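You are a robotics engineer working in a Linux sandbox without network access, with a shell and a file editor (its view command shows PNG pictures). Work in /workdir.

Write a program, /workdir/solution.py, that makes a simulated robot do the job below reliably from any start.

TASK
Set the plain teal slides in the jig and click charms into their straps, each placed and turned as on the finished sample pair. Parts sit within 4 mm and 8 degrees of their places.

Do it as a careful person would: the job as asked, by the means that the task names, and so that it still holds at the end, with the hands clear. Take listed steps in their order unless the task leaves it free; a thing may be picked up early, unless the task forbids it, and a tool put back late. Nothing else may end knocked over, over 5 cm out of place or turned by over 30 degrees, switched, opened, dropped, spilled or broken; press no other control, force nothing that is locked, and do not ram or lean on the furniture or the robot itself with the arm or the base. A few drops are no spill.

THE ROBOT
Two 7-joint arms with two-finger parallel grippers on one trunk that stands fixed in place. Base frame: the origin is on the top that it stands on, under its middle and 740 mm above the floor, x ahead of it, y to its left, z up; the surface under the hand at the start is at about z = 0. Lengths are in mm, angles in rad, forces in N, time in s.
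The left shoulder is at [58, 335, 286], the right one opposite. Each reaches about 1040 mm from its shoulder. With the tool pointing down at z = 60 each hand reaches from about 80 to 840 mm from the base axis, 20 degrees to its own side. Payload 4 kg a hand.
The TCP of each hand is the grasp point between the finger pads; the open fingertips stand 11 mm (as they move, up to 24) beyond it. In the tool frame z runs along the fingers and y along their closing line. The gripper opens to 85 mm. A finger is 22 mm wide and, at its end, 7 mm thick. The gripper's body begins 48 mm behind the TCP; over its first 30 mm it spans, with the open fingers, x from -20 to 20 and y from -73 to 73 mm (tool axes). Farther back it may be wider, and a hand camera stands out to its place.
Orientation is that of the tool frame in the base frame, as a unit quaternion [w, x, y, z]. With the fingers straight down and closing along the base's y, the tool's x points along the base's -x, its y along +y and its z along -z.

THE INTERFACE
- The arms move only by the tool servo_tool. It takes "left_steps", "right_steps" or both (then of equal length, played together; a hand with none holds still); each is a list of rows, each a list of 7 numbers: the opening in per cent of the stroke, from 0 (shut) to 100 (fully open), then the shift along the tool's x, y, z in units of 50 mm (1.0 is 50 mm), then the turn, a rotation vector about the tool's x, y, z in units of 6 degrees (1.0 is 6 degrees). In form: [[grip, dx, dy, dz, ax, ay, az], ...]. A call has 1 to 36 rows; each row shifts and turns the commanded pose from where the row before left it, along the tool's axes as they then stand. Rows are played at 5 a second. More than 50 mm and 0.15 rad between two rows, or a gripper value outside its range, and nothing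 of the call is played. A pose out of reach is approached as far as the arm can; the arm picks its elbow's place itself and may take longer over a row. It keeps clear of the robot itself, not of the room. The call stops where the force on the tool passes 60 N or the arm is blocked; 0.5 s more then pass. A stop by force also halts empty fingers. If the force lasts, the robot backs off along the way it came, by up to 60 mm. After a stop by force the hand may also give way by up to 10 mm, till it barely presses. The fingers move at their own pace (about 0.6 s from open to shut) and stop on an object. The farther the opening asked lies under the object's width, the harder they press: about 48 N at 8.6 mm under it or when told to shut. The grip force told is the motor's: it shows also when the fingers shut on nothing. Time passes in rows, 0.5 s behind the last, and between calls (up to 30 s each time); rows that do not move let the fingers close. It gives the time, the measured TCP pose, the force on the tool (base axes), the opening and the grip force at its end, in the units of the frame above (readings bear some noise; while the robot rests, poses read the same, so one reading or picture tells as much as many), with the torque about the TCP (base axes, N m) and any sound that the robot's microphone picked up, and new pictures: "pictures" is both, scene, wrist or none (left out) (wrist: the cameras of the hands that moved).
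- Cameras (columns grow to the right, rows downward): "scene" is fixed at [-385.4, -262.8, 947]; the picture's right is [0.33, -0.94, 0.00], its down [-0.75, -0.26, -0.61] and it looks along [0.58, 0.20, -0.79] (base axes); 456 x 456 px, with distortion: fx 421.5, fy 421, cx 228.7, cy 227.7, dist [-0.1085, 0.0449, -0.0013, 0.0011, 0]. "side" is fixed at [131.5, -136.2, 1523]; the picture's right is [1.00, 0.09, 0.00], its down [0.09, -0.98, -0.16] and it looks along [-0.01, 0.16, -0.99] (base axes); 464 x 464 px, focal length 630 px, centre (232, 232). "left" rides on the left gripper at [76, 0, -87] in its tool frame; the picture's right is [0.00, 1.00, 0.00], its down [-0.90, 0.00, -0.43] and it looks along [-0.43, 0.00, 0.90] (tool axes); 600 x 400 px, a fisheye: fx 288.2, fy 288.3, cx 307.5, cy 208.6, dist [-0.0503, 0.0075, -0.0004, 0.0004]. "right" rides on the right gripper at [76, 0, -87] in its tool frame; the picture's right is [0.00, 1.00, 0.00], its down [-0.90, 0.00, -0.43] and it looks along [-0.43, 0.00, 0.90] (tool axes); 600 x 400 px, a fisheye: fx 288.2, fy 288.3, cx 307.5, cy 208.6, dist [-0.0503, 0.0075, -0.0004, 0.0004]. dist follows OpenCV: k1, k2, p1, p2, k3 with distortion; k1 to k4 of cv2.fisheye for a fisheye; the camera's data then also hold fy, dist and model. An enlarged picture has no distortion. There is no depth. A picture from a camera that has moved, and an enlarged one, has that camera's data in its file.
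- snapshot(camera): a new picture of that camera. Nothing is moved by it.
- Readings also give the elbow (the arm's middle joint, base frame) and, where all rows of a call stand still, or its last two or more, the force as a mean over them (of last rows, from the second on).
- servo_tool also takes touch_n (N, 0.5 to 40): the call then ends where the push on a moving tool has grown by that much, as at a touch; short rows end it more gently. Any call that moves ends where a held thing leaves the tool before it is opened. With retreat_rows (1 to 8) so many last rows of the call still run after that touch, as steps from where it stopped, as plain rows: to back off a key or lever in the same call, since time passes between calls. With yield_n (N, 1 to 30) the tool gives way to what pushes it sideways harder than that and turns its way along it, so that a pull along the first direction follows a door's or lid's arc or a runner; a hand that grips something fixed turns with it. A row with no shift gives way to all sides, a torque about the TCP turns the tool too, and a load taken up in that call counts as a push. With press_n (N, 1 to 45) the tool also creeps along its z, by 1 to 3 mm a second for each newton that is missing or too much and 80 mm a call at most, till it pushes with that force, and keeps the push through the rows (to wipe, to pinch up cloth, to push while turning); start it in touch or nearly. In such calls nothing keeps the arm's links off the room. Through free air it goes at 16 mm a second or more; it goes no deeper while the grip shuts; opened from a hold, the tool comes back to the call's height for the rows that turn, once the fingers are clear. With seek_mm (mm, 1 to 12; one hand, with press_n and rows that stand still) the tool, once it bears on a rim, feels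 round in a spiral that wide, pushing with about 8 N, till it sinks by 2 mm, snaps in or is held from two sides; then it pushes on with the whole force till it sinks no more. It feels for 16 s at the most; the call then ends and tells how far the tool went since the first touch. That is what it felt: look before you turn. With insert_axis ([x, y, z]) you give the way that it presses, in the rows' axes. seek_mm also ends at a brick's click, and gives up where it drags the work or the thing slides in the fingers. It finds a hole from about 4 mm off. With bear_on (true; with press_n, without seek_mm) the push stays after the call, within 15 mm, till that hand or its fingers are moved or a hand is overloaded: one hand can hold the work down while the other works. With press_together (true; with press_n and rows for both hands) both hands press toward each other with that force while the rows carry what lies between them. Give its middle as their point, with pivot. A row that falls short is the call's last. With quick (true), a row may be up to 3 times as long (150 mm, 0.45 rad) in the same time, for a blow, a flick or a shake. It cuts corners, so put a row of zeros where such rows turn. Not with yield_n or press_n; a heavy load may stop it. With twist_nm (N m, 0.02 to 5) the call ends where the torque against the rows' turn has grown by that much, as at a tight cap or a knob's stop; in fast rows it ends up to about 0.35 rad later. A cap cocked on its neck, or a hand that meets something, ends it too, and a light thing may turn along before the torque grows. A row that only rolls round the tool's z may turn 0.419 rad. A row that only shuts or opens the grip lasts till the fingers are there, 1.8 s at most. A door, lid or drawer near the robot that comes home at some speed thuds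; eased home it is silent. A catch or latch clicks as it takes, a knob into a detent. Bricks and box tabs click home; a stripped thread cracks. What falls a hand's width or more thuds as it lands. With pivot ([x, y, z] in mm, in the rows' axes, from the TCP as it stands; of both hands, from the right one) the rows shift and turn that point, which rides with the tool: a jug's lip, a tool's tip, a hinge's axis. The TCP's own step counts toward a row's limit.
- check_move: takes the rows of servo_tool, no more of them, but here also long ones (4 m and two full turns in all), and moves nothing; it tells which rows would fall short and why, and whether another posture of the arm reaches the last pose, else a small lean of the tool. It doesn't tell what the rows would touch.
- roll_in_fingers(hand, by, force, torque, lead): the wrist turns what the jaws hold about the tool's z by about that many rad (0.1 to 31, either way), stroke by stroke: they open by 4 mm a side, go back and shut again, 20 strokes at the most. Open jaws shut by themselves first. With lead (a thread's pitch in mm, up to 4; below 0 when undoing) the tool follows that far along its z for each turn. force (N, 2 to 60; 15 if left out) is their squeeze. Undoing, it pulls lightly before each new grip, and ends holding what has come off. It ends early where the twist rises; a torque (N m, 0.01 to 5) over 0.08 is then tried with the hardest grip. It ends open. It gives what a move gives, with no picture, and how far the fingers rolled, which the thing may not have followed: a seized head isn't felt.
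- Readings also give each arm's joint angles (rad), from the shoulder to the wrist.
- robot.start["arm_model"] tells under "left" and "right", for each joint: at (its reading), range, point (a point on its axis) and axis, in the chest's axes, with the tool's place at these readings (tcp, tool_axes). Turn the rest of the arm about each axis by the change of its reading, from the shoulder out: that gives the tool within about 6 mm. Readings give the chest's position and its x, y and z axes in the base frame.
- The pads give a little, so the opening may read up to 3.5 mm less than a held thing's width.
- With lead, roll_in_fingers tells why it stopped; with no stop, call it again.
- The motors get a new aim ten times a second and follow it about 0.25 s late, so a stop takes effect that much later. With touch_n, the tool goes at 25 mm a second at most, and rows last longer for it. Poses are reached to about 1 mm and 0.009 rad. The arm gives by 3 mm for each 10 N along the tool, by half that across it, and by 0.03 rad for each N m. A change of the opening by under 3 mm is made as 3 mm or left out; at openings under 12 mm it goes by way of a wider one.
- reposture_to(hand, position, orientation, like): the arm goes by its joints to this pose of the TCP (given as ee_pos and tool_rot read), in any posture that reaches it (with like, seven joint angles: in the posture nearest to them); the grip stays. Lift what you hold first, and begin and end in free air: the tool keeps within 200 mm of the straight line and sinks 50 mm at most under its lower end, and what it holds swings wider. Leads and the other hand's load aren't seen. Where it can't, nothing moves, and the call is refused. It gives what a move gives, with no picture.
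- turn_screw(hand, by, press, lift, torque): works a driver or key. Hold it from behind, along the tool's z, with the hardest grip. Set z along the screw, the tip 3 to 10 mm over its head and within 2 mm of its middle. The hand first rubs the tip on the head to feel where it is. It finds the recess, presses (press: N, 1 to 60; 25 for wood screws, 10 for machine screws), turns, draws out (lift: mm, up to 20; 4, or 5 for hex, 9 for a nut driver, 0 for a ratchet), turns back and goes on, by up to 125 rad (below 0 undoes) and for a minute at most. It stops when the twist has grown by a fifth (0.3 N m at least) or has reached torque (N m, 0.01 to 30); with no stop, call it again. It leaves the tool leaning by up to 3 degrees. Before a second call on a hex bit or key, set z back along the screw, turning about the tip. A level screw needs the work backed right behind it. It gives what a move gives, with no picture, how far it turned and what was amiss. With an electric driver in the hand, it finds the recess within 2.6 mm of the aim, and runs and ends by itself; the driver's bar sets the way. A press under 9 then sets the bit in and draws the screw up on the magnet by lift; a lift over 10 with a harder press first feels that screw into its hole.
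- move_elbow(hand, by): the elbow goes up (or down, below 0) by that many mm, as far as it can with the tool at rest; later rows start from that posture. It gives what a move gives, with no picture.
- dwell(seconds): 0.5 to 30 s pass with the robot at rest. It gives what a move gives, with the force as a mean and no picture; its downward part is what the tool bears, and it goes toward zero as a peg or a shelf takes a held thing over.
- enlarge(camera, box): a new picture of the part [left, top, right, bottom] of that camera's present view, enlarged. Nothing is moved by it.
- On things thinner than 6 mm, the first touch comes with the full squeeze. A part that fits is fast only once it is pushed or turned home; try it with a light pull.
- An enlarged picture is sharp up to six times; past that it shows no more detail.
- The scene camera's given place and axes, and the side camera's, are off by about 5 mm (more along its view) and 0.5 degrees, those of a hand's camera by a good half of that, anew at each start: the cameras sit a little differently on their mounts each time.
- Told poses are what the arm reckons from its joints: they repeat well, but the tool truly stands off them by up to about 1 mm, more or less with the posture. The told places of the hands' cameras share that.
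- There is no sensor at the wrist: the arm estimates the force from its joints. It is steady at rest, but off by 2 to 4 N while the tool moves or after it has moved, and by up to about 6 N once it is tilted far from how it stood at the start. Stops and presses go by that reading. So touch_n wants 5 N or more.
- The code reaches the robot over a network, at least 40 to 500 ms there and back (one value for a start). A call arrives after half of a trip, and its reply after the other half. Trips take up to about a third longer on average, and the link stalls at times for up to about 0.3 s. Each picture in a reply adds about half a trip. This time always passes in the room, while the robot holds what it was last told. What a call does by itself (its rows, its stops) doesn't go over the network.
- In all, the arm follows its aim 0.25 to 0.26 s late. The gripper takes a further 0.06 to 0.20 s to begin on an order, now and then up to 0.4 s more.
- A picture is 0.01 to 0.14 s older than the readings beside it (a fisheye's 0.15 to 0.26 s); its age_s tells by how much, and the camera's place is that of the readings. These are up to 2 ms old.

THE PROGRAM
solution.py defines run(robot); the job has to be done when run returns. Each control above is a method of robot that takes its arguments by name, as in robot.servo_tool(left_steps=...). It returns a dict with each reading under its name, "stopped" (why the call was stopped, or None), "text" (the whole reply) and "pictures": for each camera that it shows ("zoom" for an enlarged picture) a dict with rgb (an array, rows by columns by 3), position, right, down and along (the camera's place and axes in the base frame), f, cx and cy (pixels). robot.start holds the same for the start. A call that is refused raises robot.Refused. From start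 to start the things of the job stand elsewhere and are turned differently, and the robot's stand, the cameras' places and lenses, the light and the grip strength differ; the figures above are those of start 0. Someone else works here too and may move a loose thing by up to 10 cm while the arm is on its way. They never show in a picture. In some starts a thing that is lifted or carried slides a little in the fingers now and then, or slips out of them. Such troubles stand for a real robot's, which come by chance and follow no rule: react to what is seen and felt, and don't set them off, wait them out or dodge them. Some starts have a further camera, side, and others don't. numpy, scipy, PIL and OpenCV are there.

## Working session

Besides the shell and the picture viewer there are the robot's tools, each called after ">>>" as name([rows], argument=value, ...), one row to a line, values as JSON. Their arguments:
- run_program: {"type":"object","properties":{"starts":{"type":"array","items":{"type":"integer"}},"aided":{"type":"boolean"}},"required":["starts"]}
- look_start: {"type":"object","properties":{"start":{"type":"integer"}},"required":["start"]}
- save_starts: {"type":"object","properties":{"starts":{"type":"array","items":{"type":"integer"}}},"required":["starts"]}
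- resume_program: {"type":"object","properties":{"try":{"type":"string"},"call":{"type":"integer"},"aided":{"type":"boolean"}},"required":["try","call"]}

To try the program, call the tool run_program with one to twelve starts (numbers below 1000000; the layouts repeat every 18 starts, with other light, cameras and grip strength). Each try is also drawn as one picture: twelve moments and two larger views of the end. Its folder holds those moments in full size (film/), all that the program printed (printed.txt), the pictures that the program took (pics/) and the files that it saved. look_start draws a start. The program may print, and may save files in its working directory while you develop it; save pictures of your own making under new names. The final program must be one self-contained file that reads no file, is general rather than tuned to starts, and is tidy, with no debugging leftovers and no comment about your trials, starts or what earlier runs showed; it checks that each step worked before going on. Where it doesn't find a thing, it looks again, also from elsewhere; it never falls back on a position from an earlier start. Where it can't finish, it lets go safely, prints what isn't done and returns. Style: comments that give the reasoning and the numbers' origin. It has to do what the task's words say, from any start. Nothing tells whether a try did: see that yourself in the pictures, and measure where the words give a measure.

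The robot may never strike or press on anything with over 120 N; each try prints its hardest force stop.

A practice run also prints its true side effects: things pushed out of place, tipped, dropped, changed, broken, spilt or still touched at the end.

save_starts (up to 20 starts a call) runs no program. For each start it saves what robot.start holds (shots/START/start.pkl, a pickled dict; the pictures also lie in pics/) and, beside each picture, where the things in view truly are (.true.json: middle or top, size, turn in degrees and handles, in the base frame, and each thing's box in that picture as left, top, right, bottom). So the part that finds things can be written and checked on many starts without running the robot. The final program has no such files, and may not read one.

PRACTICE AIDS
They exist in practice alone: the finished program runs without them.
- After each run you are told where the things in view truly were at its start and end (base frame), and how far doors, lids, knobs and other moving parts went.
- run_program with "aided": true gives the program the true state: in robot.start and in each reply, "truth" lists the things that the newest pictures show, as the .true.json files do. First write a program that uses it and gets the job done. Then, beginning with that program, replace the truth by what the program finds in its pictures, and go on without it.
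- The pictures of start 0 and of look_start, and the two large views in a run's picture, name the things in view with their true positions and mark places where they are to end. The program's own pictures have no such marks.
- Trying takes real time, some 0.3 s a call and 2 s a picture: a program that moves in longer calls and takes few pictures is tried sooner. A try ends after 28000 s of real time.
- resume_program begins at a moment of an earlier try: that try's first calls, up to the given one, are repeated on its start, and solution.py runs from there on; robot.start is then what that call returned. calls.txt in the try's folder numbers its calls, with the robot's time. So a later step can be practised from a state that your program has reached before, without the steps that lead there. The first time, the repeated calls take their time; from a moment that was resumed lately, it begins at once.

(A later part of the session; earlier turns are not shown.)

>>> run_program(starts=[1,3,4,6,8,10], aided=true)

```text
start 1: the program ran to its end; ended at 465 s after 257 calls; force stops 0; side effects: none; picture: runs/029_start1/film.png
truly, at the start (base frame, mm): plain teal left-foot slide middle [450.0, 600.0, 30.0], turned -92.0 degrees; plain teal right-foot slide middle [312.0, 437.0, 30.0], turned 74.0 degrees; star charm middle [145.0, -2.0, 9.0], turned 122.0 degrees; heart charm middle [50.0, 192.0, 8.0], turned -43.0 degrees; fish charm middle [503.0, 38.0, 7.0], turned -136.0 degrees; flower charm middle [24.0, 83.0, 9.0], turned 157.0 degrees; flower charm middle [230.0, 115.0, 8.0], turned 127.0 degrees; star charm middle [375.0, -111.0, 9.0], turned 142.0 degrees; heart charm middle [157.0, 311.0, 8.0], turned 8.0 degrees; fish charm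 middle [334.0, -59.0, 7.0], turned -150.0 degrees; cloud charm middle [415.0, 14.0, 15.0], turned -150.0 degrees; leaf charm middle [365.0, 65.0, 15.0], turned -75.0 degrees; charm rack middle [315.0, 40.0, 7.0], turned -90.0 degrees; sample sign middle [584.0, 25.0, 46.0], turned -90.0 degrees; finished left-foot sample middle [575.0, 298.0, 38.0], turned -90.0 degrees; finished right-foot sample middle [575.0, 192.0, 38.0], turned -90.0 degrees
truly, at the end (base frame, mm): plain teal left-foot slide middle [309.0, 299.0, 39.0], turned -90.0 degrees; plain teal right-foot slide middle [312.0, 192.0, 39.0], turned -90.0 degrees; star charm middle [145.0, -2.0, 9.0], turned 122.0 degrees; heart charm middle [359.0, 284.0, 70.0], turned -90.0 degrees; fish charm middle [503.0, 38.0, 7.0], turned -136.0 degrees; flower charm middle [24.0, 83.0, 9.0], turned 157.0 degrees; flower charm middle [230.0, 115.0, 8.0], turned 127.0 degrees; star charm middle [375.0, -111.0, 9.0], turned 142.0 degrees; heart charm middle [185.0, -103.0, 9.0], turned 92.0 degrees; fish charm middle [334.0, -59.0, 7.0], turned -150.0 degrees; left-foot massage sole middle [315.0, -245.0, 15.0], turned -92.0 degrees; charm rack middle [315.0, 40.0, 7.0], turned -90.0 degrees; leaf charm middle [365.0, 65.0, 15.0], turned -75.0 degrees; cloud charm middle [415.0, 14.0, 15.0], turned -150.0 degrees; left knob tray middle [300.0, -385.0, 4.0], turned -90.0 degrees; sample sign middle [584.0, 25.0, 46.0], turned -90.0 degrees
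lide
 218   381 plan: relocate
 218   381 take heart charm right 1.15 lean 20.0 width 23.9
 224   401 refit heart charm [ 1.   0.1 -0.1] [ 1.1  0.7 -0.2] 0.85 156 0
Setback: the fingers met something 8.5 mm short of the heart charm.
 232   413 inspect right [157.4 311.    0. ] 170
 241   424 charm heart [156. 314.  10.] 0.82 [157.  310.9   7.1] [-0.1  0.7  0.7]
 241   424 plan: relocate
 241   424 take heart charm right 1.05 lean 20.0 width 23.9
 248   449 refit heart charm [-0.8  0.5  0.7] [-0.   0.1  0.3] 0.97 133 0
 251   455 shut 1.15 22.0 38.7
 254   461   > servo_tool stopped in row 14 (right hand): the held thing left the tool; the commanded pose is now the measured one []
Traceback (most recent call last):
  File "solution.py", line 2204, in run
    try: _run(robot)
         ~~~~^^^^^^^
  File "solution.py", line 2145, in run
    left = job.work()
  File "solution.py", line 2133, in work
    self.persist(self.fill, socket)
    ~~~~~~~~~~~~^^^^^^^^^^^^^^^^^^^
  File "solution.py", line 2102, in persist
    return step(*arguments)
  File "solution.py", line 2079, in fill
    self.bring(socket, near or charms)
    ~~~~~~~~~~^^^^^^^^^^^^^^^^^^^^^^^^
  File "solution.py", line 2033, in bring
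    return self.set_down(option[0].hand)
           ~~~~~~~~~~~~~^^^^^^^^^^^^^^^^
  File "solution.py", line 1901, in set_down
    self.release(hand)
    ~~~~~~~~~~~~^^^^^^
  File "solution.py", line 1878, in release
    back = shift(0, 0, -hand.load.STANDOFF)
                        ^^^^^^^^^^^^^^^^^^
AttributeError: 'NoneType' object has no attribute 'STANDOFF'
Traceback (most recent call last):
  File "solution.py", line 2204, in run
    try: _run(robot)
         ~~~~^^^^^^^
  File "solution.py", line 2145, in run
    left = job.work()
  File "solution.py", line 2133, in work
    self.persist(self.fill, socket)
    ~~~~~~~~~~~~^^^^^^^^^^^^^^^^^^^
  File "solution.py", line 2102, in persist
    return step(*arguments)
  File "solution.py", line 2079, in fill
    self.bring(socket, near or charms)
    ~~~~~~~~~~^^^^^^^^^^^^^^^^^^^^^^^^
  File "solution.py", line 2033, in bring
    return self.set_down(option[0].hand)
           ~~~~~~~~~~~~~^^^^^^^^^^^^^^^^
  File "solution.py", line 1901, in set_down
    self.release(hand)
    ~~~~~~~~~~~~^^^^^^
  File "solution.py", line 1878, in release
    back = shift(0, 0, -hand.load.STANDOFF)
                        ^^^^^^^^^^^^^^^^^^
AttributeError: 'NoneType' object has no attribute 'STANDOFF'

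 257   465 real 980 cpu 120

start 3: the program ran to its end; ended at 874 s after 526 calls; force stops 0; side effects: none; picture: runs/029_start3/film.png
truly, at the start (base frame, mm): plain teal left-foot slide middle [345.0, 476.0, 30.0], turned -168.0 degrees; plain teal right-foot slide middle [325.0, 211.0, 30.0], turned 82.0 degrees; star charm middle [139.0, -255.0, 9.0], turned 39.0 degrees; heart charm middle [141.0, 4.0, 8.0], turned -39.0 degrees; fish charm middle [268.0, -88.0, 7.0], turned 31.0 degrees; flower charm middle [462.0, -244.0, 9.0], turned 136.0 degrees; flower charm middle [243.0, -253.0, 9.0], turned -118.0 degrees; star charm middle [412.0, -92.0, 10.0], turned -1.0 degrees; heart charm middle [475.0, -121.0, 11.0], turned 50.0 degrees; fish charm middle [87.0, -207.0, 7.0], turned 126.0 degrees; finished left-foot sample middle [575.0, 98.0, 38.0], turned -90.0 degrees; cloud charm middle [415.0, -186.0, 15.0], turned -150.0 degrees; sample sign middle [584.0, -175.0, 46.0], turned -90.0 degrees; finished right-foot sample middle [575.0, -8.0, 38.0], turned -90.0 degrees; leaf charm middle [365.0, -135.0, 15.0], turned -75.0 degrees; sandal strap middle [485.0, -520.0, 35.0], turned -95.0 degrees
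truly, at the end (base frame, mm): plain teal left-foot slide middle [310.0, 99.0, 39.0], turned -89.0 degrees; plain teal right-foot slide middle [312.0, -8.0, 39.0], turned -89.0 degrees; star charm middle [360.0, 115.0, 70.0], turned -19.0 degrees; heart charm middle [360.0, 85.0, 70.0], turned -89.0 degrees; fish charm middle [327.0, -22.0, 70.0], turned -89.0 degrees; flower charm middle [325.0, 84.0, 70.0], turned -150.0 degrees; flower charm middle [362.0, 8.0, 70.0], turned -89.0 degrees; star charm middle [363.0, -22.0, 70.0], turned -161.0 degrees; heart charm middle [325.0, 7.0, 70.0], turned -89.0 degrees; fish charm middle [324.0, 114.0, 70.0], turned -90.0 degrees
-0.1] 0.98 159 0
 433   725 offset 1.4 0.4
 438   732   > servo_tool None ['heard: snap']
 438   732 press 20 [ 0.   0.  -2.3] [-1.4 -6.5 19.2] 1
 439   734 ===== the fish charm on the right slide
 439   734 plan: relocate
 439   734 take fish charm left 1.16 lean 0.0 width 24.4
 445   748 refit fish charm [-0.2  0.3  0.1] [-0.  -0.4  0.3] 0.92 165 0
 448   753 shut 0.96 24.0 40.8
 461   780 inspect right [ 350.6 -330.4    0. ] 170
 467   784 charm fish [ 348. -328.   10.] 0.99 [ 350.8 -329.7    7.1] [-1.   0.2  0. ]
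 467   784 plan: handover to right slide
 467   784 take fish charm right 0.43 lean 0.0 width 6.0
 471   793 refit fish charm [ 0.1  0.1 -0.1] [-0.5 -0.4  0.4] 0.96 94 0
 474   798 shut 0.38 6.1 39.3
 478   804 take fish charm left 1.88 lean 45.0 width 14.2
 482   812 refit fish charm [ 0.3  0.8 -0. ] [ 0.5  0.1 -0.2] 0.95 149 0
 485   817 shut 0.29 14.1 40.8
 492   828 refit fish charm [-0.5  0.1 -0.3] [-0.  -0.1  0.2] 0.92 115 0
 493   828 refit right slide [0.7 1.  0. ] [-0.   0.   0.1] 1.0 26 0
 495   831 insert short 1.28 [-0.9  0.1  3.5] [0. 0. 0.]
 498   834 refit fish charm [ 0.9 -0.5 -0.1] [ 0.1 -0.2 -0.4] 0.96 150 0
 498   834 offset 1.6 0.5
 503   842 press 20 [-0.2 -0.6 -1. ] [-3.2  4.8 20.4] 0
 504   844   > servo_tool None ['heard: snap']
 504   844 press 28 [-0.2 -0.5 -2.3] [-4.4  6.2 26.1] 1
 509   849 inspect left [310.7  -6.7  37. ] 135
 509   849 refit right slide [ 0.8 -1.4 -0. ] [ 0.  -0.   0.5] 0.83 165 6
 509   849 refit Jig [ 0.5  1.6 -0. ] [-0. -0. -0.] 0.79 404 6
 509   849 misfit right slide [ 2.1 -0.6  0. ] 1.45 abs [311.5  -8.1   9. ] [310.3  45.5  -0. ]
 509   849     truth plain teal right-foot slide [312.0, -8.0, 39.0] -89.0 0
 512   856 inspect left [308.7  98.7  37. ] 135
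 512   856 refit left slide [ 1.6  0.4 -0. ] [ 0.  -0.   0.7] 0.73 167 6
 512   856 refit Jig [ 0.5 -1.  -0. ] [ 0. -0. -0.] 0.94 346 0
 512   856 misfit left slide [0.3 1.6 0. ] 0.53 abs [310.3  99.2   9. ] [310.7  44.5  -0. ]
 512   856     truth plain teal left-foot slide [310.0, 99.0, 39.0] -89.0 0
 518   861 check heart [ 0.8 -0.2 -1.2] 0.4 0.75
 518   861 check flower [ 0.3 -0.4 -0.8] -0.1 0.69
 518   861 check star [ 0.5 -0.5 -1. ] -1.0 0.73
 518   861 check fish [ 0.3 -0.5 -1.1] -1.7 0.7
 524   868 check heart [ 0.6 -0.2 -0.3] -0.7 0.69
 524   868 check flower [ 0.6 -0.2  0.1] -0.3 0.72
 524   868 check star [ 0.7  0.1 -0.2] -0.2 0.75
 524   868 check fish [0.2 0.3 0.6] -0.3 0.69
Both slides are finished.
 526   874 real 1809 cpu 176

start 4: the program ran to its end; ended at 853 s after 473 calls; force stops 0; side effects: none; picture: runs/029_start4/film.png
truly, at the start (base frame, mm): plain teal left-foot slide middle [460.0, 411.0, 30.0], turned -121.0 degrees; plain teal right-foot slide middle [342.0, 249.0, 30.0], turned -87.0 degrees; star charm middle [37.0, -163.0, 9.0], turned -153.0 degrees; heart charm middle [479.0, -201.0, 8.0], turned 158.0 degrees; fish charm middle [444.0, -31.0, 7.0], turned 164.0 degrees; flower charm middle [333.0, -300.0, 9.0], turned -40.0 degrees; flower charm middle [512.0, -118.0, 9.0], turned -178.0 degrees; star charm middle [462.0, -112.0, 9.0], turned 152.0 degrees; heart charm middle [183.0, 204.0, 11.0], turned 80.0 degrees; fish charm middle [395.0, -290.0, 7.0], turned 178.0 degrees; cloud charm middle [415.0, -186.0, 15.0], turned -150.0 degrees; leaf charm middle [365.0, -135.0, 15.0], turned -75.0 degrees; sample sign middle [584.0, -175.0, 46.0], turned -90.0 degrees; finished left-foot sample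 middle [575.0, 98.0, 38.0], turned -90.0 degrees; charm rack middle [315.0, -160.0, 7.0], turned -90.0 degrees; finished right-foot sample middle [575.0, -8.0, 38.0], turned -90.0 degrees
truly, at the end (base frame, mm): plain teal left-foot slide middle [311.0, 97.0, 39.0], turned -90.0 degrees; plain teal right-foot slide middle [310.0, -9.0, 39.0], turned -89.0 degrees; star charm middle [362.0, 112.0, 70.0], turned -90.0 degrees; heart charm middle [361.0, 83.0, 70.0], turned -89.0 degrees; fish charm middle [325.0, -24.0, 70.0], turned -90.0 degrees; flower charm middle [360.0, 6.0, 70.0], turned -30.0 degrees; flower charm middle [325.0, 83.0, 70.0], turned -150.0 degrees; star charm middle [361.0, -24.0, 70.0], turned -161.0 degrees; heart charm middle [323.0, 6.0, 70.0], turned -89.0 degrees; fish charm middle [325.0, 113.0, 70.0], turned -92.0 degrees
4 press 20 [ 0.2 -0.7 -0.8] [-2.6 -0.4 18.7] 0
 388   716   > servo_tool None ['heard: snap']
 388   716 press 28 [-0.1 -0.3 -1.8] [-4.4  1.1 27.8] 1
 389   718 ===== the fish charm on the right slide
 389   718 plan: relocate
 389   718 take fish charm left 0.22 lean 0.0 width 21.1
 393   724 refit fish charm [ 0.  -0.7 -0.1] [-0.7 -0.5  0. ] 0.93 151 0
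 396   730 shut 0.72 17.2 39.0
 406   746 inspect left [500.3 270.3   0. ] 170
 412   752 charm fish [496. 272.  10.] 0.97 [498.  270.3   7.4] [-0.8  0.6 -0. ]
 412   752 plan: handover to right slide
 412   752 take fish charm left 0.94 lean 1.0 width 6.0
 416   761 refit fish charm [-0.   0.3 -0.2] [-0.6  0.6  0.4] 0.84 96 0
 419   766 shut 0.72 6.0 37.0
 423   774 take fish charm right 1.9 lean 45.0 width 14.2
 428   785 refit fish charm [-0.3 -0.6 -0.2] [-0.3  0.7  0.3] 0.97 149 0
 431   791 shut 0.75 14.0 38.8
 439   805 refit fish charm [ 0.2  0.1 -0.4] [-0.4  0.  -2.1] 0.94 109 0
 440   805 refit right slide [-0.3 -0.9 -0. ] [ 0. -0. -0.] 1.0 26 0
 442   810 insert short 1.08 [-2.6  1.7  0.9] [0. 0. 0.]
 445   814 refit fish charm [-0.2  0.9  0. ] [ 1.6 -0.2 -0.4] 0.97 157 0
 445   814 offset 1.5 1.6
 450   822 press 20 [ 0.5  0.1 -1.1] [-4.6 -1.  20. ] 0
 451   824   > servo_tool None ['heard: snap']
 451   824 press 28 [ 0.2 -0.3 -2.2] [-6.4 -3.2 29.5] 1
 456   830 inspect right [309.7  -9.9  37. ] 135
 456   830 refit right slide [ 0.4  2.3 -0. ] [-0. -0.  0.] 0.66 164 6
 456   830 refit Jig [ 0.2  0.7 -0. ] [ 0.  -0.  -0.2] 0.81 320 0
 456   830 misfit right slide [-0.2 -0.1  0. ] 0.79 abs [310.1  -7.6   9. ] [311.2  45.5  -0. ]
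 456   830     truth plain teal right-foot slide [310.0, -9.0, 39.0] -89.0 0
 459   834 inspect right [310.4  98.   37. ] 135
 459   834 refit left slide [ 0.5 -1.2 -0. ] [-0.   0.  -0.2] 0.81 166 2
 459   834 refit Jig [-0.4 -0.2  0. ] [ 0. -0.  0.] 0.88 342 0
 459   834 misfit left slide [ 0.8 -1.5  0. ] -0.48 abs [310.9  96.8   9. ] [310.8  45.3  -0. ]
 459   834     truth plain teal left-foot slide [311.0, 97.0, 39.0] -90.0 0
 465   840 check heart [ 0.3  1.3 -0.4] 1.7 0.93
 465   840 check flower [ 0.2  1.2 -0.2] 0.5 0.95
 465   840 check star [ 0.   1.  -0.3] 0.1 0.98
 465   840 check fish [ 0.1  0.8 -0.2] -1.3 0.95
 471   848 check heart [-0.4 -2.5 -0.4] -0.2 0.83
 471   848 check flower [-0.3 -2.5 -0.1] -0.5 0.82
 471   848 check star [-0.4 -2.1 -0.2] 0.0 0.76
 471   848 check fish [-0.4 -2.1 -0.3] -0.4 0.84
Both slides are finished.
 473   853 real 1765 cpu 165

start 6: the program ran to its end; ended at 1312 s after 688 calls; force stops 0; side effects: none; picture: runs/029_start6/film.png
truly, at the start (base frame, mm): plain teal left-foot slide middle [370.0, 361.0, 30.0], turned 88.0 degrees; plain teal right-foot slide middle [225.0, 197.0, 30.0], turned -69.0 degrees; star charm middle [260.0, -346.0, 9.0], turned -104.0 degrees; heart charm middle [164.0, -142.0, 11.0], turned 14.0 degrees; fish charm middle [23.0, -104.0, 7.0], turned 101.0 degrees; flower charm middle [188.0, -306.0, 9.0], turned 62.0 degrees; flower charm middle [395.0, -128.0, 9.0], turned -168.0 degrees; star charm middle [442.0, -154.0, 9.0], turned -18.0 degrees; heart charm middle [91.0, -250.0, 11.0], turned -97.0 degrees; fish charm middle [438.0, -201.0, 7.0], turned -83.0 degrees; finished left-foot sample middle [525.0, 48.0, 38.0], turned -90.0 degrees; finished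 right-foot sample middle [525.0, -58.0, 38.0], turned -90.0 degrees; cloud charm middle [365.0, -236.0, 15.0], turned -150.0 degrees; sample sign middle [534.0, -225.0, 46.0], turned -90.0 degrees; leaf charm middle [315.0, -185.0, 15.0], turned -75.0 degrees; sandal strap middle [435.0, -570.0, 35.0], turned -95.0 degrees
truly, at the end (base frame, mm): plain teal left-foot slide middle [259.0, 49.0, 39.0], turned -91.0 degrees; plain teal right-foot slide middle [261.0, -59.0, 39.0], turned -90.0 degrees; star charm middle [311.0, 63.0, 70.0], turned -90.0 degrees; heart charm middle [274.0, -45.0, 70.0], turned -91.0 degrees; fish charm middle [274.0, 64.0, 70.0], turned -91.0 degrees; flower charm middle [273.0, 34.0, 70.0], turned 89.0 degrees; flower charm middle [311.0, -45.0, 70.0], turned -149.0 degrees; star charm middle [311.0, -73.0, 70.0], turned -18.0 degrees; heart charm middle [309.0, 34.0, 70.0], turned -92.0 degrees; fish charm middle [275.0, -74.0, 70.0], turned -90.0 degrees
4 -2.  -0.3] 0.75 69 6
 626  1210 seat short 2.69
Setback: the right slide won't sit in its pocket.
 632  1218 inspect left [259.4 -57.3  37. ] 135
 632  1218 refit right slide [ 3.2 -2.5  0. ] [ 0.   0.  -0.4] 0.65 165 6
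 632  1218 refit Jig [ 0.5  0.1 -0. ] [-0. -0.  0.] 0.81 414 0
 632  1218 misfit right slide [ 3.3 -2.6  0. ] -0.19 abs [262.6 -59.8   9. ] [260.   -4.2  -0. ]
 632  1218     truth plain teal right-foot slide [265.0, -58.0, 39.0] -91.0 0
 632  1218 take right slide left -0.13 lean 0.0 width 70
 636  1225 refit right slide [ 0.5  1.7 -2.1] [ 2.1  1.  -0.6] 0.86 157 2
 639  1233 shut 1.02 67.2 36.0
 643  1236 refit right slide [-4.1  4.1  1.1] [ 0.8 -2.7  0.6] 0.84 62 4
 645  1241 seat short 2.52
 651  1250 inspect left [259.8 -55.4  37. ] 135
 651  1250 refit right slide [ 3.9 -0.9  0. ] [-0. -0. -1.] 0.76 165 6
 651  1250 refit Jig [-0.3  0.2 -0. ] [-0.  -0.   0.1] 0.83 390 0
 651  1250 misfit right slide [4.6 0.7 0. ] -1.65 abs [263.7 -56.3   9. ] [259.7  -4.   -0. ]
 651  1250     truth plain teal right-foot slide [266.0, -58.0, 39.0] -91.0 0
 651  1250 take right slide left -0.33 lean 8.0 width 70
 656  1263 refit right slide [-1.6 -1.6  0.6] [ 0.1 -1.6  0.7] 0.89 55 0
 659  1270 shut 0.63 66.9 35.7
 663  1273 refit right slide [ 1.   1.5 -1.7] [-1.1 -0.1  0.2] 0.68 40 6
 665  1278 seat short 1.48
 671  1287 inspect left [257.5 -58.7  37. ] 135
 671  1287 refit right slide [ 2.8 -1.1  0. ] [ 0.  -0.  -0.5] 0.84 167 0
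 671  1287 refit Jig [ 0.2 -1.1 -0. ] [-0.  -0.  -0.2] 0.75 381 6
 671  1287 misfit right slide [ 1.1 -1.6  0. ] 0.36 abs [260.2 -59.8   9. ] [260.   -5.2  -0. ]
 671  1287     truth plain teal right-foot slide [261.0, -59.0, 39.0] -90.0 0
 674  1293 inspect left [259.1  48.6  37. ] 135
 674  1293 refit left slide [ 0.1  0.3 -0. ] [-0.  -0.  -0.2] 0.92 166 0
 674  1293 refit Jig [ 0.1 -0.8  0. ] [ 0. -0.  0.] 0.88 372 0
 674  1293 misfit left slide [-0.1  1.8  0. ] -0.81 abs [259.2  48.9   9. ] [260.1  -5.9  -0. ]
 674  1293     truth plain teal left-foot slide [259.0, 49.0, 39.0] -91.0 0
 680  1299 check heart [ 0.2  0.4 -1.4] -0.9 0.95
 680  1299 check flower [-0.1  0.2 -1.1] 0.2 0.98
 680  1299 check star [-0.   0.1 -1.5] 0.4 0.98
 680  1299 check fish [-0.1  0.  -1.4] -0.4 0.99
 686  1306 check heart [ 0.1  0.5 -0.4] -0.6 0.57
 686  1306 check flower [0.2 0.5 0.4] 0.7 0.65
 686  1306 check star [0.  1.  0.4] 0.5 0.66
 686  1306 check fish [-0.2  1.2 -0.5] -0.1 0.7
Both slides are finished.
 688  1312 real 2680 cpu 254

start 8: the program ran to its end; ended at 935 s after 494 calls; force stops 0; side effects: none; picture: runs/029_start8/film.png
truly, at the start (base frame, mm): plain teal left-foot slide middle [422.0, 450.0, 30.0], turned -60.0 degrees; plain teal right-foot slide middle [272.0, 283.0, 30.0], turned -85.0 degrees; star charm middle [263.0, -92.0, 9.0], turned -144.0 degrees; heart charm middle [135.0, -24.0, 8.0], turned 95.0 degrees; fish charm middle [102.0, -85.0, 7.0], turned 104.0 degrees; flower charm middle [135.0, -234.0, 9.0], turned -103.0 degrees; flower charm middle [107.0, 15.0, 9.0], turned 93.0 degrees; star charm middle [509.0, -184.0, 9.0], turned 7.0 degrees; heart charm middle [373.0, -282.0, 11.0], turned 34.0 degrees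; fish charm middle [477.0, -103.0, 7.0], turned -41.0 degrees; cloud charm middle [415.0, -186.0, 15.0], turned -150.0 degrees; leaf charm middle [365.0, -135.0, 15.0], turned -75.0 degrees; sample sign middle [584.0, -175.0, 46.0], turned -90.0 degrees; charm rack middle [315.0, -160.0, 7.0], turned -90.0 degrees; finished right-foot sample middle [575.0, -8.0, 38.0], turned -90.0 degrees; finished left-foot sample middle [575.0, 98.0, 38.0], turned -90.0 degrees
truly, at the end (base frame, mm): plain teal left-foot slide middle [311.0, 98.0, 39.0], turned -89.0 degrees; plain teal right-foot slide middle [311.0, -9.0, 39.0], turned -89.0 degrees; star charm middle [362.0, -24.0, 70.0], turned -161.0 degrees; heart charm middle [361.0, 84.0, 70.0], turned -89.0 degrees; fish charm middle [325.0, 113.0, 70.0], turned -88.0 degrees; flower charm middle [362.0, 6.0, 70.0], turned -30.0 degrees; flower charm middle [326.0, 84.0, 70.0], turned 90.0 degrees; star charm middle [361.0, 114.0, 70.0], turned 54.0 degrees; heart charm middle [325.0, 6.0, 70.0], turned -89.0 degrees; fish charm middle [326.0, -24.0, 70.0], turned -90.0 degrees
] 0.97 157 0
 404   774 offset 1.6 0.7
 409   782   > servo_tool None ['heard: snap']
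 409   782 press 20 [ 0.7 -0.3 -2.6] [-2.1 -4.6 20.4] 1
 410   784 ===== the fish charm on the right slide
 410   784 plan: relocate
 410   784 take fish charm right 1.54 lean 0.0 width 24.9
 414   793 refit fish charm [-0.6 -0.5  0.2] [ 2.4 -3.1 -0.6] 0.88 161 0
 417   799 shut 0.68 24.5 38.2
 427   814 inspect right [ 468.7 -330.6    0. ] 170
 433   820 charm fish [ 468. -334.   10.] 0.71 [ 469.8 -332.4    7.4] [-1.  -0.1  0. ]
 433   820 plan: handover to right slide
 433   820 take fish charm right 0.94 lean 1.0 width 6.0
 437   834 refit fish charm [-0.7  0.3  0.5] [ 0.  -2.6  1.7] 0.87 93 0
 440   840 shut 0.51 6.0 35.8
 443   845 take fish charm left 1.9 lean 45.0 width 14.2
 448   856 refit fish charm [-0.5  0.3 -0.6] [ 1.5 -0.3 -1.8] 0.97 150 0
 451   862 shut 0.8 13.9 37.5
 459   880 refit fish charm [ 0.3  0.6 -0.1] [ 0.7 -0.3 -1.9] 0.87 103 0
 460   880 refit right slide [ 0.3 -0.  -0. ] [0. 0. 0.] 1.0 26 0
 462   884 insert short 1.44 [ 1.6 -0.4  4.5] [0. 0. 0.]
 465   888 refit fish charm [ 0.5 -0.2 -0. ] [-0.4 -0.1 -0.5] 0.95 149 0
 465   888 offset 1.3 0.7
 470   895 press 20 [-0.3 -0.3 -1. ] [-3.3  3.2 19.3] 0
 471   897   > servo_tool None ['heard: snap']
 471   897 press 28 [-0.5 -0.1 -2.2] [-5.   5.  27.3] 1
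 476   903 inspect left [310.8  -8.5  37. ] 135
 476   903 refit right slide [ 0.1 -0.1 -0. ] [-0.  -0.  -0.2] 0.8 166 6
 476   903 refit Jig [-0.3  0.9 -0. ] [-0.   0.  -0.3] 0.83 366 6
 476   903 misfit right slide [ 1.4 -1.2  0. ] 0.87 abs [310.8  -8.6   9. ] [310.5  45.6  -0. ]
 476   903     truth plain teal right-foot slide [311.0, -9.0, 39.0] -89.0 0
 480   912 inspect left [311.7  97.   37. ] 135
 480   912 refit left slide [-0.4 -0.8 -0. ] [-0.  -0.  -0.6] 0.79 166 6
 480   912 refit Jig [ 0.  -1.1 -0. ] [ 0.  -0.   0.3] 0.79 358 6
 480   912 misfit left slide [ 1.5 -1.4  0. ] 0.12 abs [311.2  96.1   9. ] [310.6  44.5  -0. ]
 480   912     truth plain teal left-foot slide [311.0, 98.0, 39.0] -89.0 0
 486   921 check heart [ 0.6  2.3 -0.7] 0.1 0.93
 486   921 check flower [ 0.3  2.  -0.9] 0.6 0.91
 486   921 check star [ 0.1  2.1 -0.6] -0.1 0.96
 486   921 check fish [ 0.   1.8 -0.8] 0.9 0.99
 492   929 check heart [ 0.2 -1.7 -0.6] 0.0 0.71
 492   929 check flower [ 0.3 -1.4 -0.4] -0.7 0.73
 492   929 check star [ 0.6 -1.2 -0.5] 0.5 0.72
 492   929 check fish [ 0.4 -1.4 -0.4] -1.3 0.69
Both slides are finished.
 494   935 real 1807 cpu 204

start 10: the program ran to its end; ended at 884 s after 518 calls; force stops 0; side effects: none; picture: runs/029_start10/film.png
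truly, at the start (base frame, mm): plain teal left-foot slide middle [421.0, 312.0, 30.0], turned 8.0 degrees; plain teal right-foot slide middle [223.0, 161.0, 30.0], turned 128.0 degrees; star charm middle [81.0, -26.0, 9.0], turned 60.0 degrees; heart charm middle [504.0, -246.0, 8.0], turned -82.0 degrees; fish charm middle [175.0, -168.0, 7.0], turned 104.0 degrees; flower charm middle [142.0, -218.0, 9.0], turned -23.0 degrees; flower charm middle [67.0, -124.0, 9.0], turned -87.0 degrees; star charm middle [346.0, -191.0, 11.0], turned -27.0 degrees; heart charm middle [413.0, -355.0, 11.0], turned 10.0 degrees; fish charm middle [119.0, -275.0, 7.0], turned 160.0 degrees; cloud charm middle [415.0, -286.0, 15.0], turned -150.0 degrees; leaf charm middle [365.0, -235.0, 15.0], turned -75.0 degrees; charm rack middle [315.0, -260.0, 7.0], turned -90.0 degrees; left-foot massage sole middle [315.0, -545.0, 15.0], turned -92.0 degrees; sample sign middle [584.0, -275.0, 46.0], turned -90.0 degrees; finished left-foot sample middle [575.0, -2.0, 38.0], turned -90.0 degrees
truly, at the end (base frame, mm): plain teal left-foot slide middle [310.0, -3.0, 39.0], turned -90.0 degrees; plain teal right-foot slide middle [310.0, -110.0, 39.0], turned -91.0 degrees; star charm middle [359.0, -126.0, 70.0], turned 126.0 degrees; heart charm middle [360.0, -18.0, 70.0], turned -89.0 degrees; fish charm middle [324.0, -125.0, 70.0], turned -91.0 degrees; flower charm middle [361.0, -96.0, 70.0], turned 29.0 degrees; flower charm middle [325.0, -18.0, 70.0], turned -30.0 degrees; star charm middle [360.0, 11.0, 70.0], turned 126.0 degrees; heart charm middle [324.0, -96.0, 70.0], turned -91.0 degrees; fish charm middle [325.0, 12.0, 70.0], turned -91.0 degrees
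-0.2 -0.3] 0.97 149 0
 419   715 offset 1.6 1.5
 424   722 press 20 [-0.4 -0.2 -1.3] [-2.6 -3.7 20.5] 0
 425   724   > servo_tool None ['heard: snap']
 425   724 press 28 [-0.8 -0.5 -2.3] [-4.2 -4.7 28.7] 1
 426   726 ===== the fish charm on the left slide
 426   726 plan: relocate
 426   726 take fish charm left 0.51 lean 20.0 width 21.3
 432   742 refit fish charm [ 0.2 -0.5 -0.2] [ 0.7 -1.4  0.7] 0.86 171 0
 435   747 shut 2.17 9.1 46.1
 445   766 inspect left [140.5 149.9   0. ] 170
 452   773 charm fish [144. 148.  10.] 0.98 [140.4 145.6   7. ] [ 0.5  0.8 -0. ]
 452   773 plan: handover to left slide
 452   773 take fish charm right 0.89 lean 0.0 width 6.0
 458   788 refit fish charm [-0.5  0.1 -0. ] [-0.  -0.3 -0. ] 0.86 159 0
 461   794 shut 0.85 5.9 44.4
 464   798 take fish charm left 1.94 lean 45.0 width 14.2
 470   812 refit fish charm [1.3 0.7 0.2] [-0.4 -0.5 -0.9] 0.96 149 0
 473   818 shut 0.74 14.0 46.0
 484   842 refit fish charm [ 0.3 -0.2 -0.5] [ 0.1  1.  -2.6] 0.8 101 4
 485   842 refit left slide [ 0.2 -0.1 -0. ] [-0.  0. -0.] 1.0 26 0
 487   846 insert short 1.11 [-0.3  0.9  2.8] [0. 0. 0.]
 490   849 refit fish charm [ 0.2 -0.5 -0. ] [-0.1 -0.1 -0.9] 0.98 150 0
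 490   849 offset 1.3 0.9
 495   857   > servo_tool None ['heard: snap']
 495   857 press 20 [ 0.1 -0.  -2. ] [-4.9  3.2 18.5] 1
 500   862 inspect left [ 309.7 -110.4   37. ] 135
 500   862 refit right slide [-0.8  0.8  0. ] [ 0.  -0.  -0.3] 0.85 167 0
 500   862 refit Jig [-0.5  0.7  0. ] [-0.  0. -0.] 0.88 371 0
 500   862 misfit right slide [ 0.3 -2.2  0. ] -0.59 abs [ 308.9 -109.7    9. ] [309.4 -54.5  -0. ]
 500   862     truth plain teal right-foot slide [310.0, -110.0, 39.0] -91.0 0
 504   867 inspect left [309.6  -2.3  37. ] 135
 504   867 refit left slide [ 0.1  0.8 -0. ] [ 0.  -0.   0.9] 0.79 167 6
 504   867 refit Jig [ 0.3 -0.7 -0. ] [ 0. -0.  0.] 0.92 378 0
 504   867 misfit left slide [0.9 0.6 0. ] 0.7 abs [309.8  -1.6   9. ] [309.7 -55.2  -0. ]
 504   867     truth plain teal left-foot slide [310.0, -3.0, 39.0] -90.0 0
 510   873 check heart [ 0.1 -1.6 -0.1] 0.1 0.91
 510   873 check flower [ 0.1 -1.  -0.1] -0.7 0.89
 510   873 check star [ 0.5 -1.8 -0.2] -0.2 0.94
 510   873 check fish [ 0.5 -1.2 -0.2] -1.5 0.87
 516   878 check heart [ 0.7 -0.5 -0.3] -0.3 0.98
 516   878 check flower [ 0.7 -0.3 -0.6] -0.0 0.94
 516   878 check star [ 0.7 -0.1 -0.4] -0.1 0.96
 516   878 check fish [ 0.6 -0.1 -0.2] 0.0 0.99
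Both slides are finished.
 518   884 real 1761 cpu 164
```

```bash
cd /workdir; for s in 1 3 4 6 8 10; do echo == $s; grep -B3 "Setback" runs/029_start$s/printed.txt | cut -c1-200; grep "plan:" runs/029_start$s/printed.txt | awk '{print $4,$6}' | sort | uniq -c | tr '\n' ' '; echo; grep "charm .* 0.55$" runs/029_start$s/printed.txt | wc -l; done
```

```text
== 1
 161   282 refit heart charm [ 0.2 -0.1 -0. ] [-0.2  0.1  0. ] 0.9 171 0
 164   288 shut 0.86 22.4 38.9
 167   293   > servo_tool stopped in row 15 (right hand): the held thing left the tool; the commanded pose is now the measured one []
Setback: something slipped out of the right hand.
--
 218   381 plan: relocate
 218   381 take heart charm right 1.15 lean 20.0 width 23.9
 224   401 refit heart charm [ 1.   0.1 -0.1] [ 1.1  0.7 -0.2] 0.85 156 0
Setback: the fingers met something 8.5 mm short of the heart charm.
      1 direct Rack       1 handover left       2 relocate  
0
== 3
      4 direct left       1 direct right       1 handover left       3 handover right       3 relocate  
0
== 4
 340   634     thought [ 395.8 -290.5    6.8]
 340   634     truth fish charm [444.0, -31.0, 7.0] 164.0 90
 340   634     truth fish charm [467.0, -299.0, 7.0] -171.0 90
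Setback: the fish charm is not where it was.
      3 direct left       2 direct right       2 handover left       2 handover right       1 relocate  
0
== 6
 404   804 take fish charm left 0.74 lean 15.0 width 6.0
 409   814 refit fish charm [-2.5  0.2 -1.7] [  9.2 -10.9   4.8] 0.54 111 6
 412   821 shut 2.36 0.0 29.4
Setback: the fingers shut to 0.0 mm on the fish charm.
--
 620  1200 shut 0.22 67.2 35.9
 624  1204 refit right slide [-3.7  0.7  1.9] [ 1.4 -2.  -0.3] 0.75 69 6
 626  1210 seat short 2.69
Setback: the right slide won't sit in its pocket.
      2 direct left       2 direct right       2 handover left       3 handover right       2 relocate  
3
== 8
      3 direct left       2 direct right       1 handover left       2 handover right       2 relocate  
1
== 10
 109   177 take right slide right -0.3 lean 0.0 width 78.0
 115   192 refit right slide [-0.2 -2.  -1.3] [-0.8  1.3 -0.5] 0.93 218 0
 118   199 shut 0.58 45.8 0.1
Setback: the fingers shut to 45.8 mm on the right slide.
      3 direct left       2 direct right       2 handover left       2 handover right       2 relocate  
0
```

```bash
cd /workdir && grep -v "inspect\|flat\|sample" runs/029_start6/printed.txt | cut -c1-170 | grep -v "refit Jig\|press \|heard: snap" | sed -n '14,260p'
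```

```text
 113   216 charm fish [  26. -102.   10.] 0.86 [  23.6 -106.    12.2] [1.  0.2 0. ]
 121   232 charm fish [ 432. -202.   10.] 0.64 [ 438.9 -199.9    7.3] [-1.  -0.1  0. ]
 121   232 take right slide right -0.18 lean 0.0 width 78.0
 125   244 refit right slide [ 0.7  3.  -0.8] [ 1.8 -0.8 -0.5] 0.9 219 0
 128   252 shut 1.1 48.9 10.1
 132   257 refit right slide [1.9 1.5 1.8] [-0.5  1.6 -0.2] 0.87 215 1
 134   261 seat short 4.38
 139   268 refit right slide [ 1.4 -0.6 -0. ] [-0.  -0.  -0.3] 0.84 271 0
 139   268 misfit right slide [ 0.  -1.2 -0. ] -0.2 abs [259.1 -58.1   9. ] [260.   -3.8  -0. ]
 139   268     truth plain teal right-foot slide [260.0, -59.0, 39.0] -90.0 0
 139   268 take left slide right -0.63 lean 16.0 width 78.0
 143   275 refit left slide [-0.1  2.   0.2] [ 1.1  1.1 -0.4] 0.91 231 0
 146   282 shut 0.67 50.4 14.4
 151   293 refit left slide [-3.4 -1.   1.2] [ 0.7  1.8 -1.2] 0.88 206 0
 153   297 seat short 3.32
 158   304 refit left slide [-0.6 -0.5  0. ] [ 0.  -0.  -0.5] 0.84 269 0
 158   304 misfit left slide [-0.7  2.  -0. ] -0.6 abs [258.8  48.6   9. ] [260.2  -6.4  -0. ]
 158   304     truth plain teal left-foot slide [260.0, 49.0, 39.0] -90.0 0
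 158   304 ===== the heart charm on the right slide
 158   304 plan: relocate
 158   304 take heart charm left 1.47 lean 0.0 width 24.5
 164   324 refit heart charm [-0.1  0.2 -0.2] [-0.4  0.1  0.2] 0.92 166 0
 167   330 shut 1.68 23.7 35.4
 183   355 charm heart [414.  20.  10.] 0.55
 189   369 charm heart [344. 212.  10.] 0.94 [346.7 208.4   9.8] [-0.8  0.5  0. ]
 189   369 plan: handover to right slide
 189   369 take heart charm right 0.91 lean 0.0 width 6.0
 195   385 refit heart charm [-0.6  0.   0.2] [-0.1 -0.5  0.1] 0.85 103 0
 198   391 shut 0.5 6.0 34.9
 203   406 take heart charm left 1.96 lean 45.0 width 20.5
 207   413 refit heart charm [-0.2  0.9 -0.3] [-0.1 -1.2 -0.5] 0.99 139 0
 210   419 shut 0.76 19.2 35.5
 225   447 refit heart charm [-0.5 -1.4 -0.8] [-0.1  0.4  0.2] 0.71 115 6
 226   447 refit right slide [ 0.7 -1.2 -0. ] [-0.   0.   0.1] 0.96 78 0
 228   452 insert short 0.76 [-1.  -0.2  3.4] [0. 0. 0.]
 231   456 refit heart charm [-0.3  0.1 -0.3] [-0.7  0.5 -0.7] 0.94 139 0
 231   456 offset 1.0 1.1
 238   468 ===== the heart charm on the left slide
 238   468 plan: relocate
 238   468 take heart charm left 1.38 lean 20.0 width 24.6
 243   482 refit heart charm [-1.5  0.9  0.5] [ 0.5 -0.2 -0.2] 0.98 163 0
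 246   488 shut 0.74 24.0 36.1
 265   518 charm heart [ 382. -356.   10.] 0.96 [ 379.  -358.1   10.3] [ 0.8  0.6 -0. ]
 265   518 plan: handover to left slide
 265   518 take heart charm left 0.72 lean 15.0 width 6.0
 271   534 refit heart charm [-1.2 -1.1  0.4] [ 0.2 -0.8 -0.1] 0.96 171 0
 274   540 shut 0.86 6.0 34.7
 277   546 take heart charm right 1.93 lean 45.0 width 20.5
 282   554 refit heart charm [ 1.1 -1.2 -0.7] [ 1.2 -0.7 -1.1] 0.96 141 0
 285   560 shut 0.62 20.1 35.8
 293   575 refit heart charm [-0.2  0.3 -0.3] [-0.2  0.7  0.5] 0.82 120 0
 294   575 refit left slide [ 0.3  1.5 -0. ] [ 0.  -0.   0.1] 0.98 92 0
 296   580 insert short 1.34 [ 0.4 -0.6  2.1] [0. 0. 0.]
 299   583 refit heart charm [ 0.3  0.9 -0.1] [ 0.4 -0.2 -0.3] 0.99 136 0
 299   583 offset 1.4 0.6
 305   594 ===== the flower charm on the right slide
 305   594 plan: direct to right slide
 305   594 take flower charm right 1.93 lean 1.0 width 21.3
 309   614 refit flower charm [-0.6 -0.4 -0.2] [-0.3 -0.1  0.1] 0.95 185 0
 312   620 shut 1.33 21.3 36.1
 316   624 refit flower charm [-0.5  1.7 -0.2] [ 0.9  0.4 -0.2] 0.81 145 0
 317   624 refit right slide [-0.8  1.2 -0. ] [ 0.  -0.   0.1] 0.86 78 0
 319   629 insert short 1.33 [-0.2 -0.5  1.8] [0. 0. 0.]
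 322   632 refit flower charm [ 0.7 -1.   0.5] [-0.1 -0.3  0.1] 0.98 184 0
 322   632 offset 2.0 0.3
 328   643 ===== the flower charm on the left slide
 328   643 plan: direct to left slide
 328   643 take flower charm left 0.93 lean 16.0 width 23.2
 335   666 refit flower charm [-0.8  0.1  0.4] [ 1.3 -1.5  0.2] 0.96 184 0
 338   672 shut 0.33 23.1 35.9
 342   678 refit flower charm [-0.4  0.2  0.1] [-1.1 -0.7 -0.2] 0.93 166 0
 343   678 refit left slide [-1.8 -0.6 -0. ] [0.  0.  0.2] 0.95 78 0
 345   682 insert short 1.79 [ 0.4 -0.4  3.9] [0. 0. 0.]
 348   686 refit flower charm [-0.1 -0.1  0.3] [ 0.2 -0.3 -0.5] 0.94 182 0
 348   686 offset 1.5 0.6
 356   700 ===== the star charm on the right slide
 356   700 plan: direct to right slide
 356   700 take star charm left 1.87 lean 1.0 width 22.9
 361   726 refit star charm [-1.3 -0.7  0.1] [-0.  -1.4 -0. ] 0.96 182 0
 364   732 shut 0.69 22.8 35.4
 368   736 refit star charm [-0.7  0.2 -0.5] [-0.3  0.3 -0.4] 0.77 166 6
 369   736 refit right slide [-0.7 -1.2 -0. ] [ 0.   0.  -0.2] 1.0 26 0
 371   742 insert short 1.04 [-0.3  0.2  3.5] [0. 0. 0.]
 374   745 refit star charm [ 0.3  0.3 -0.5] [ 0.4 -0.6  0. ] 0.96 182 0
 374   745 offset 0.9 0.7
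 381   758 ===== the star charm on the left slide
 381   758 plan: direct to left slide
 381   758 take star charm left 1.36 lean 0.0 width 22.9
 385   774 refit star charm [0.1 0.5 0. ] [-0.1 -0.7 -0.1] 0.96 181 0
 388   780 shut 0.43 22.8 35.9
 392   786 refit star charm [-0.5 -0.  -0.3] [-0.7  0.4 -0.1] 0.9 147 0
 393   786 refit left slide [ 0.9  0.5 -0. ] [-0.   0.  -0.2] 1.0 27 0
 395   790 insert short 0.94 [ 0.9 -0.4  3. ] [0. 0. 0.]
 398   794 refit star charm [ 0.6 -0.5 -0.5] [ 0.  -0.7  0. ] 0.98 181 0
 398   794 offset 1.1 0.7
 404   804 ===== the fish charm on the right slide
 404   804 plan: handover to right slide
 404   804 take fish charm left 0.74 lean 15.0 width 6.0
 409   814 refit fish charm [-2.5  0.2 -1.7] [  9.2 -10.9   4.8] 0.54 111 6
 412   821 shut 2.36 0.0 29.4
Setback: the fingers shut to 0.0 mm on the fish charm.
 424   837 charm fish [  28. -102.   10.] 0.82 [  25.8 -102.5    7.4] [ 1.   0.2 -0. ]
 424   837 plan: handover to right slide
 424   837 take fish charm left 0.8 lean 2.0 width 6.0
 428   846 refit fish charm [-0.2 -1.9 -0.4] [ 0.2 -2.  -1.4] 0.94 178 0
 431   852 shut 0.91 6.0 34.2
 435   863 take fish charm right 1.58 lean 45.0 width 14.2
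 441   878 refit fish charm [-0.4  0.1  0.1] [-0.2  0.6  0. ] 0.95 159 0
 444   884 shut 0.49 14.1 35.9
 455   910 refit fish charm [ 1.1 -0.  -0.2] [-0.4  0.7 -2.6] 0.93 121 0
 456   910 refit right slide [ 2.6  0.1 -0. ] [0.  0.  0.1] 1.0 21 0
 458   915 insert short 1.57 [ 0.  -1.1 -0.8] [0. 0. 0.]
 461   918 refit fish charm [-0.2  0.4 -0. ] [ 0.7 -0.1 -0.3] 0.97 159 0
 461   918 offset 1.3 0.8
 468   931 ===== the fish charm on the left slide
 468   931 plan: handover to left slide
 468   931 take fish charm left 0.57 lean 15.0 width 6.0
 474   946 refit fish charm [-1.1  0.8  0.1] [-0.  -2.5 -0. ] 0.97 176 0
 477   952 shut 1.35 6.0 33.8
 480   958 take fish charm right 1.94 lean 45.0 width 14.2
 485   968 refit fish charm [ 1.3 -0.2  0.6] [1.  1.2 1.1] 0.96 158 0
 488   974 shut 0.58 14.1 36.0
 499  1000 refit fish charm [ 0.5 -0.1  0.2] [-0.8 -1.2 -1.4] 0.88 120 0
 500  1000 refit left slide [ 1.  -1.4 -0. ] [ 0.   0.  -0.1] 0.94 18 0
 502  1004 insert short 0.6 [ 0.3 -0.6  0.4] [0. 0. 0.]
 505  1008 refit fish charm [-0.3  0.6 -0. ] [ 0.3 -0.2 -0.7] 0.99 151 0
 505  1008 offset 1.3 0.8
 516  1026 refit right slide [-0.5 -0.   0. ] [ 0.   0.  -0.1] 0.74 167 6
 516  1026 misfit right slide [ 1.2 -2.6 -0. ] -0.39 abs [260.4 -59.1   9. ] [260.   -3.5   0. ]
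 516  1026     truth plain teal right-foot slide [261.0, -59.0, 39.0] -90.0 0
 516  1026 take right slide left -0.12 lean 0.0 width 70
 522  1040 refit right slide [-0.4  0.9 -2.3] [ 3.2  0.9 -0.3] 0.89 157 1
 525  1047 shut 0.4 67.2 35.5
 529  1050 refit right slide [-3.9  1.1  0.9] [-0.4 -1.8  0.6] 0.72 73 6
 531  1056 seat short 2.43
 537  1064 refit right slide [2.6 0.7 0. ] [-0.   0.  -0.1] 0.76 165 6
 537  1064 misfit right slide [2.4 2.4 0. ] -0.56 abs [261.4 -54.9   9. ] [259.7  -4.3  -0. ]
 537  1064     truth plain teal right-foot slide [264.0, -57.0, 39.0] -91.0 0
 537  1064 take right slide left -0.06 lean 0.0 width 70
 541  1070 refit right slide [ 0.8  0.1 -3.2] [1.3 1.1 0.1] 0.94 157 0
 544  1077 shut 0.41 66.9 35.7
 548  1081 refit right slide [-4.3 -0.9 -3.8] [ 2.1  1.8 -1.9] 0.79 81 6
 550  1086 seat short 0.81
 556  1094 refit right slide [ 2.6 -1.   0. ] [0. 0. 1.] 0.62 165 6
 556  1094 misfit right slide [ 3.4 -1.  -0. ] 1.17 abs [262.3 -58.3   9. ] [259.7  -4.3  -0. ]
 556  1094     truth plain teal right-foot slide [264.0, -56.0, 39.0] -89.0 0
 556  1094 take right slide left -0.06 lean 0.0 width 70
 560  1101 refit right slide [ 0.6  1.6 -1.7] [ 2.7  1.  -0.9] 0.82 157 1
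 563  1108 shut 0.37 67.2 36.1
 567  1111 refit right slide [-3.1 -2.3 -1.2] [ 0.5 -0.5 -1.3] 0.69 76 6
 569  1117 seat short 2.7
 575  1125 refit right slide [ 3.3  1.7 -0. ] [-0.  -0.   0.6] 0.86 165 0
 575  1125 misfit right slide [3.7 3.1 0. ] -0.35 abs [262.8 -54.    9. ] [259.8  -4.   -0. ]
 575  1125     truth plain teal right-foot slide [265.0, -55.0, 39.0] -90.0 0
 575  1125 take right slide left -0.06 lean 0.0 width 70
 579  1130 refit right slide [ 0.8 -0.9 -2.8] [ 2.2  0.9 -0.4] 0.83 157 2
 582  1138 shut 0.5 67.2 35.5
 586  1141 refit right slide [-3.8  0.6  1.5] [ 1.  -1.6 -0.4] 0.68 78 6
 588  1147 seat short 2.86
 594  1155 refit right slide [ 3.1 -1.9  0. ] [ 0.  -0.   0.4] 0.72 165 6
 594  1155 misfit right slide [ 4.2 -2.4  0. ] 0.06 abs [263.  -59.8   9. ] [259.5  -4.5  -0. ]
 594  1155     truth plain teal right-foot slide [265.0, -58.0, 39.0] -90.0 0
 594  1155 take right slide left -0.06 lean 0.0 width 70
 598  1162 refit right slide [ 1.1  2.2 -2. ] [ 1.7  1.  -0.3] 0.83 157 2
 601  1170 shut 0.54 66.9 36.5
 605  1173 refit right slide [-5.   0.7  0.7] [ 1.3 -2.2  0.1] 0.73 73 6
 607  1178 seat short 2.55
 613  1187 refit right slide [ 3.9  0.7 -0. ] [-0.   0.  -0.2] 0.79 165 6
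 613  1187 misfit right slide [5.  2.8 0. ] -0.5 abs [263.8 -54.6   9. ] [259.5  -4.3  -0. ]
 613  1187     truth plain teal right-foot slide [266.0, -56.0, 39.0] -91.0 0
 613  1187 take right slide left -0.06 lean 0.0 width 70
 617  1193 refit right slide [ 0.6  0.1 -2.9] [1.7 1.  0.2] 0.9 157 0
 620  1200 shut 0.22 67.2 35.9
 624  1204 refit right slide [-3.7  0.7  1.9] [ 1.4 -2.  -0.3] 0.75 69 6
 626  1210 seat short 2.69
Setback: the right slide won't sit in its pocket.
 632  1218 refit right slide [ 3.2 -2.5  0. ] [ 0.   0.  -0.4] 0.65 165 6
 632  1218 misfit right slide [ 3.3 -2.6  0. ] -0.19 abs [262.6 -59.8   9. ] [260.   -4.2  -0. ]
 632  1218     truth plain teal right-foot slide [265.0, -58.0, 39.0] -91.0 0
 632  1218 take right slide left -0.13 lean 0.0 width 70
 636  1225 refit right slide [ 0.5  1.7 -2.1] [ 2.1  1.  -0.6] 0.86 157 2
 639  1233 shut 1.02 67.2 36.0
 643  1236 refit right slide [-4.1  4.1  1.1] [ 0.8 -2.7  0.6] 0.84 62 4
 645  1241 seat short 2.52
 651  1250 refit right slide [ 3.9 -0.9  0. ] [-0. -0. -1.] 0.76 165 6
 651  1250 misfit right slide [4.6 0.7 0. ] -1.65 abs [263.7 -56.3   9. ] [259.7  -4.   -0. ]
 651  1250     truth plain teal right-foot slide [266.0, -58.0, 39.0] -91.0 0
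 651  1250 take right slide left -0.33 lean 8.0 width 70
 656  1263 refit right slide [-1.6 -1.6  0.6] [ 0.1 -1.6  0.7] 0.89 55 0
 659  1270 shut 0.63 66.9 35.7
 663  1273 refit right slide [ 1.   1.5 -1.7] [-1.1 -0.1  0.2] 0.68 40 6
 665  1278 seat short 1.48
 671  1287 refit right slide [ 2.8 -1.1  0. ] [ 0.  -0.  -0.5] 0.84 167 0
 671  1287 misfit right slide [ 1.1 -1.6  0. ] 0.36 abs [260.2 -59.8   9. ] [260.   -5.2  -0. ]
 671  1287     truth plain teal right-foot slide [261.0, -59.0, 39.0] -90.0 0
 674  1293 refit left slide [ 0.1  0.3 -0. ] [-0.  -0.  -0.2] 0.92 166 0
 674  1293 misfit left slide [-0.1  1.8  0. ] -0.81 abs [259.2  48.9   9. ] [260.1  -5.9  -0. ]
 674  1293     truth plain teal left-foot slide [259.0, 49.0, 39.0] -91.0 0
 680  1299 check heart [ 0.2  0.4 -1.4] -0.9 0.95
 680  1299 check flower [-0.1  0.2 -1.1] 0.2 0.98
 680  1299 check star [-0.   0.1 -1.5] 0.4 0.98
 680  1299 check fish [-0.1  0.  -1.4] -0.4 0.99
 686  1306 check heart [ 0.1  0.5 -0.4] -0.6 0.57
 686  1306 check flower [0.2 0.5 0.4] 0.7 0.65
 686  1306 check star [0.  1.  0.4] 0.5 0.66
 686  1306 check fish [-0.2  1.2 -0.5] -0.1 0.7
Both slides are finished.
 688  1312 real 2680 cpu 254
```

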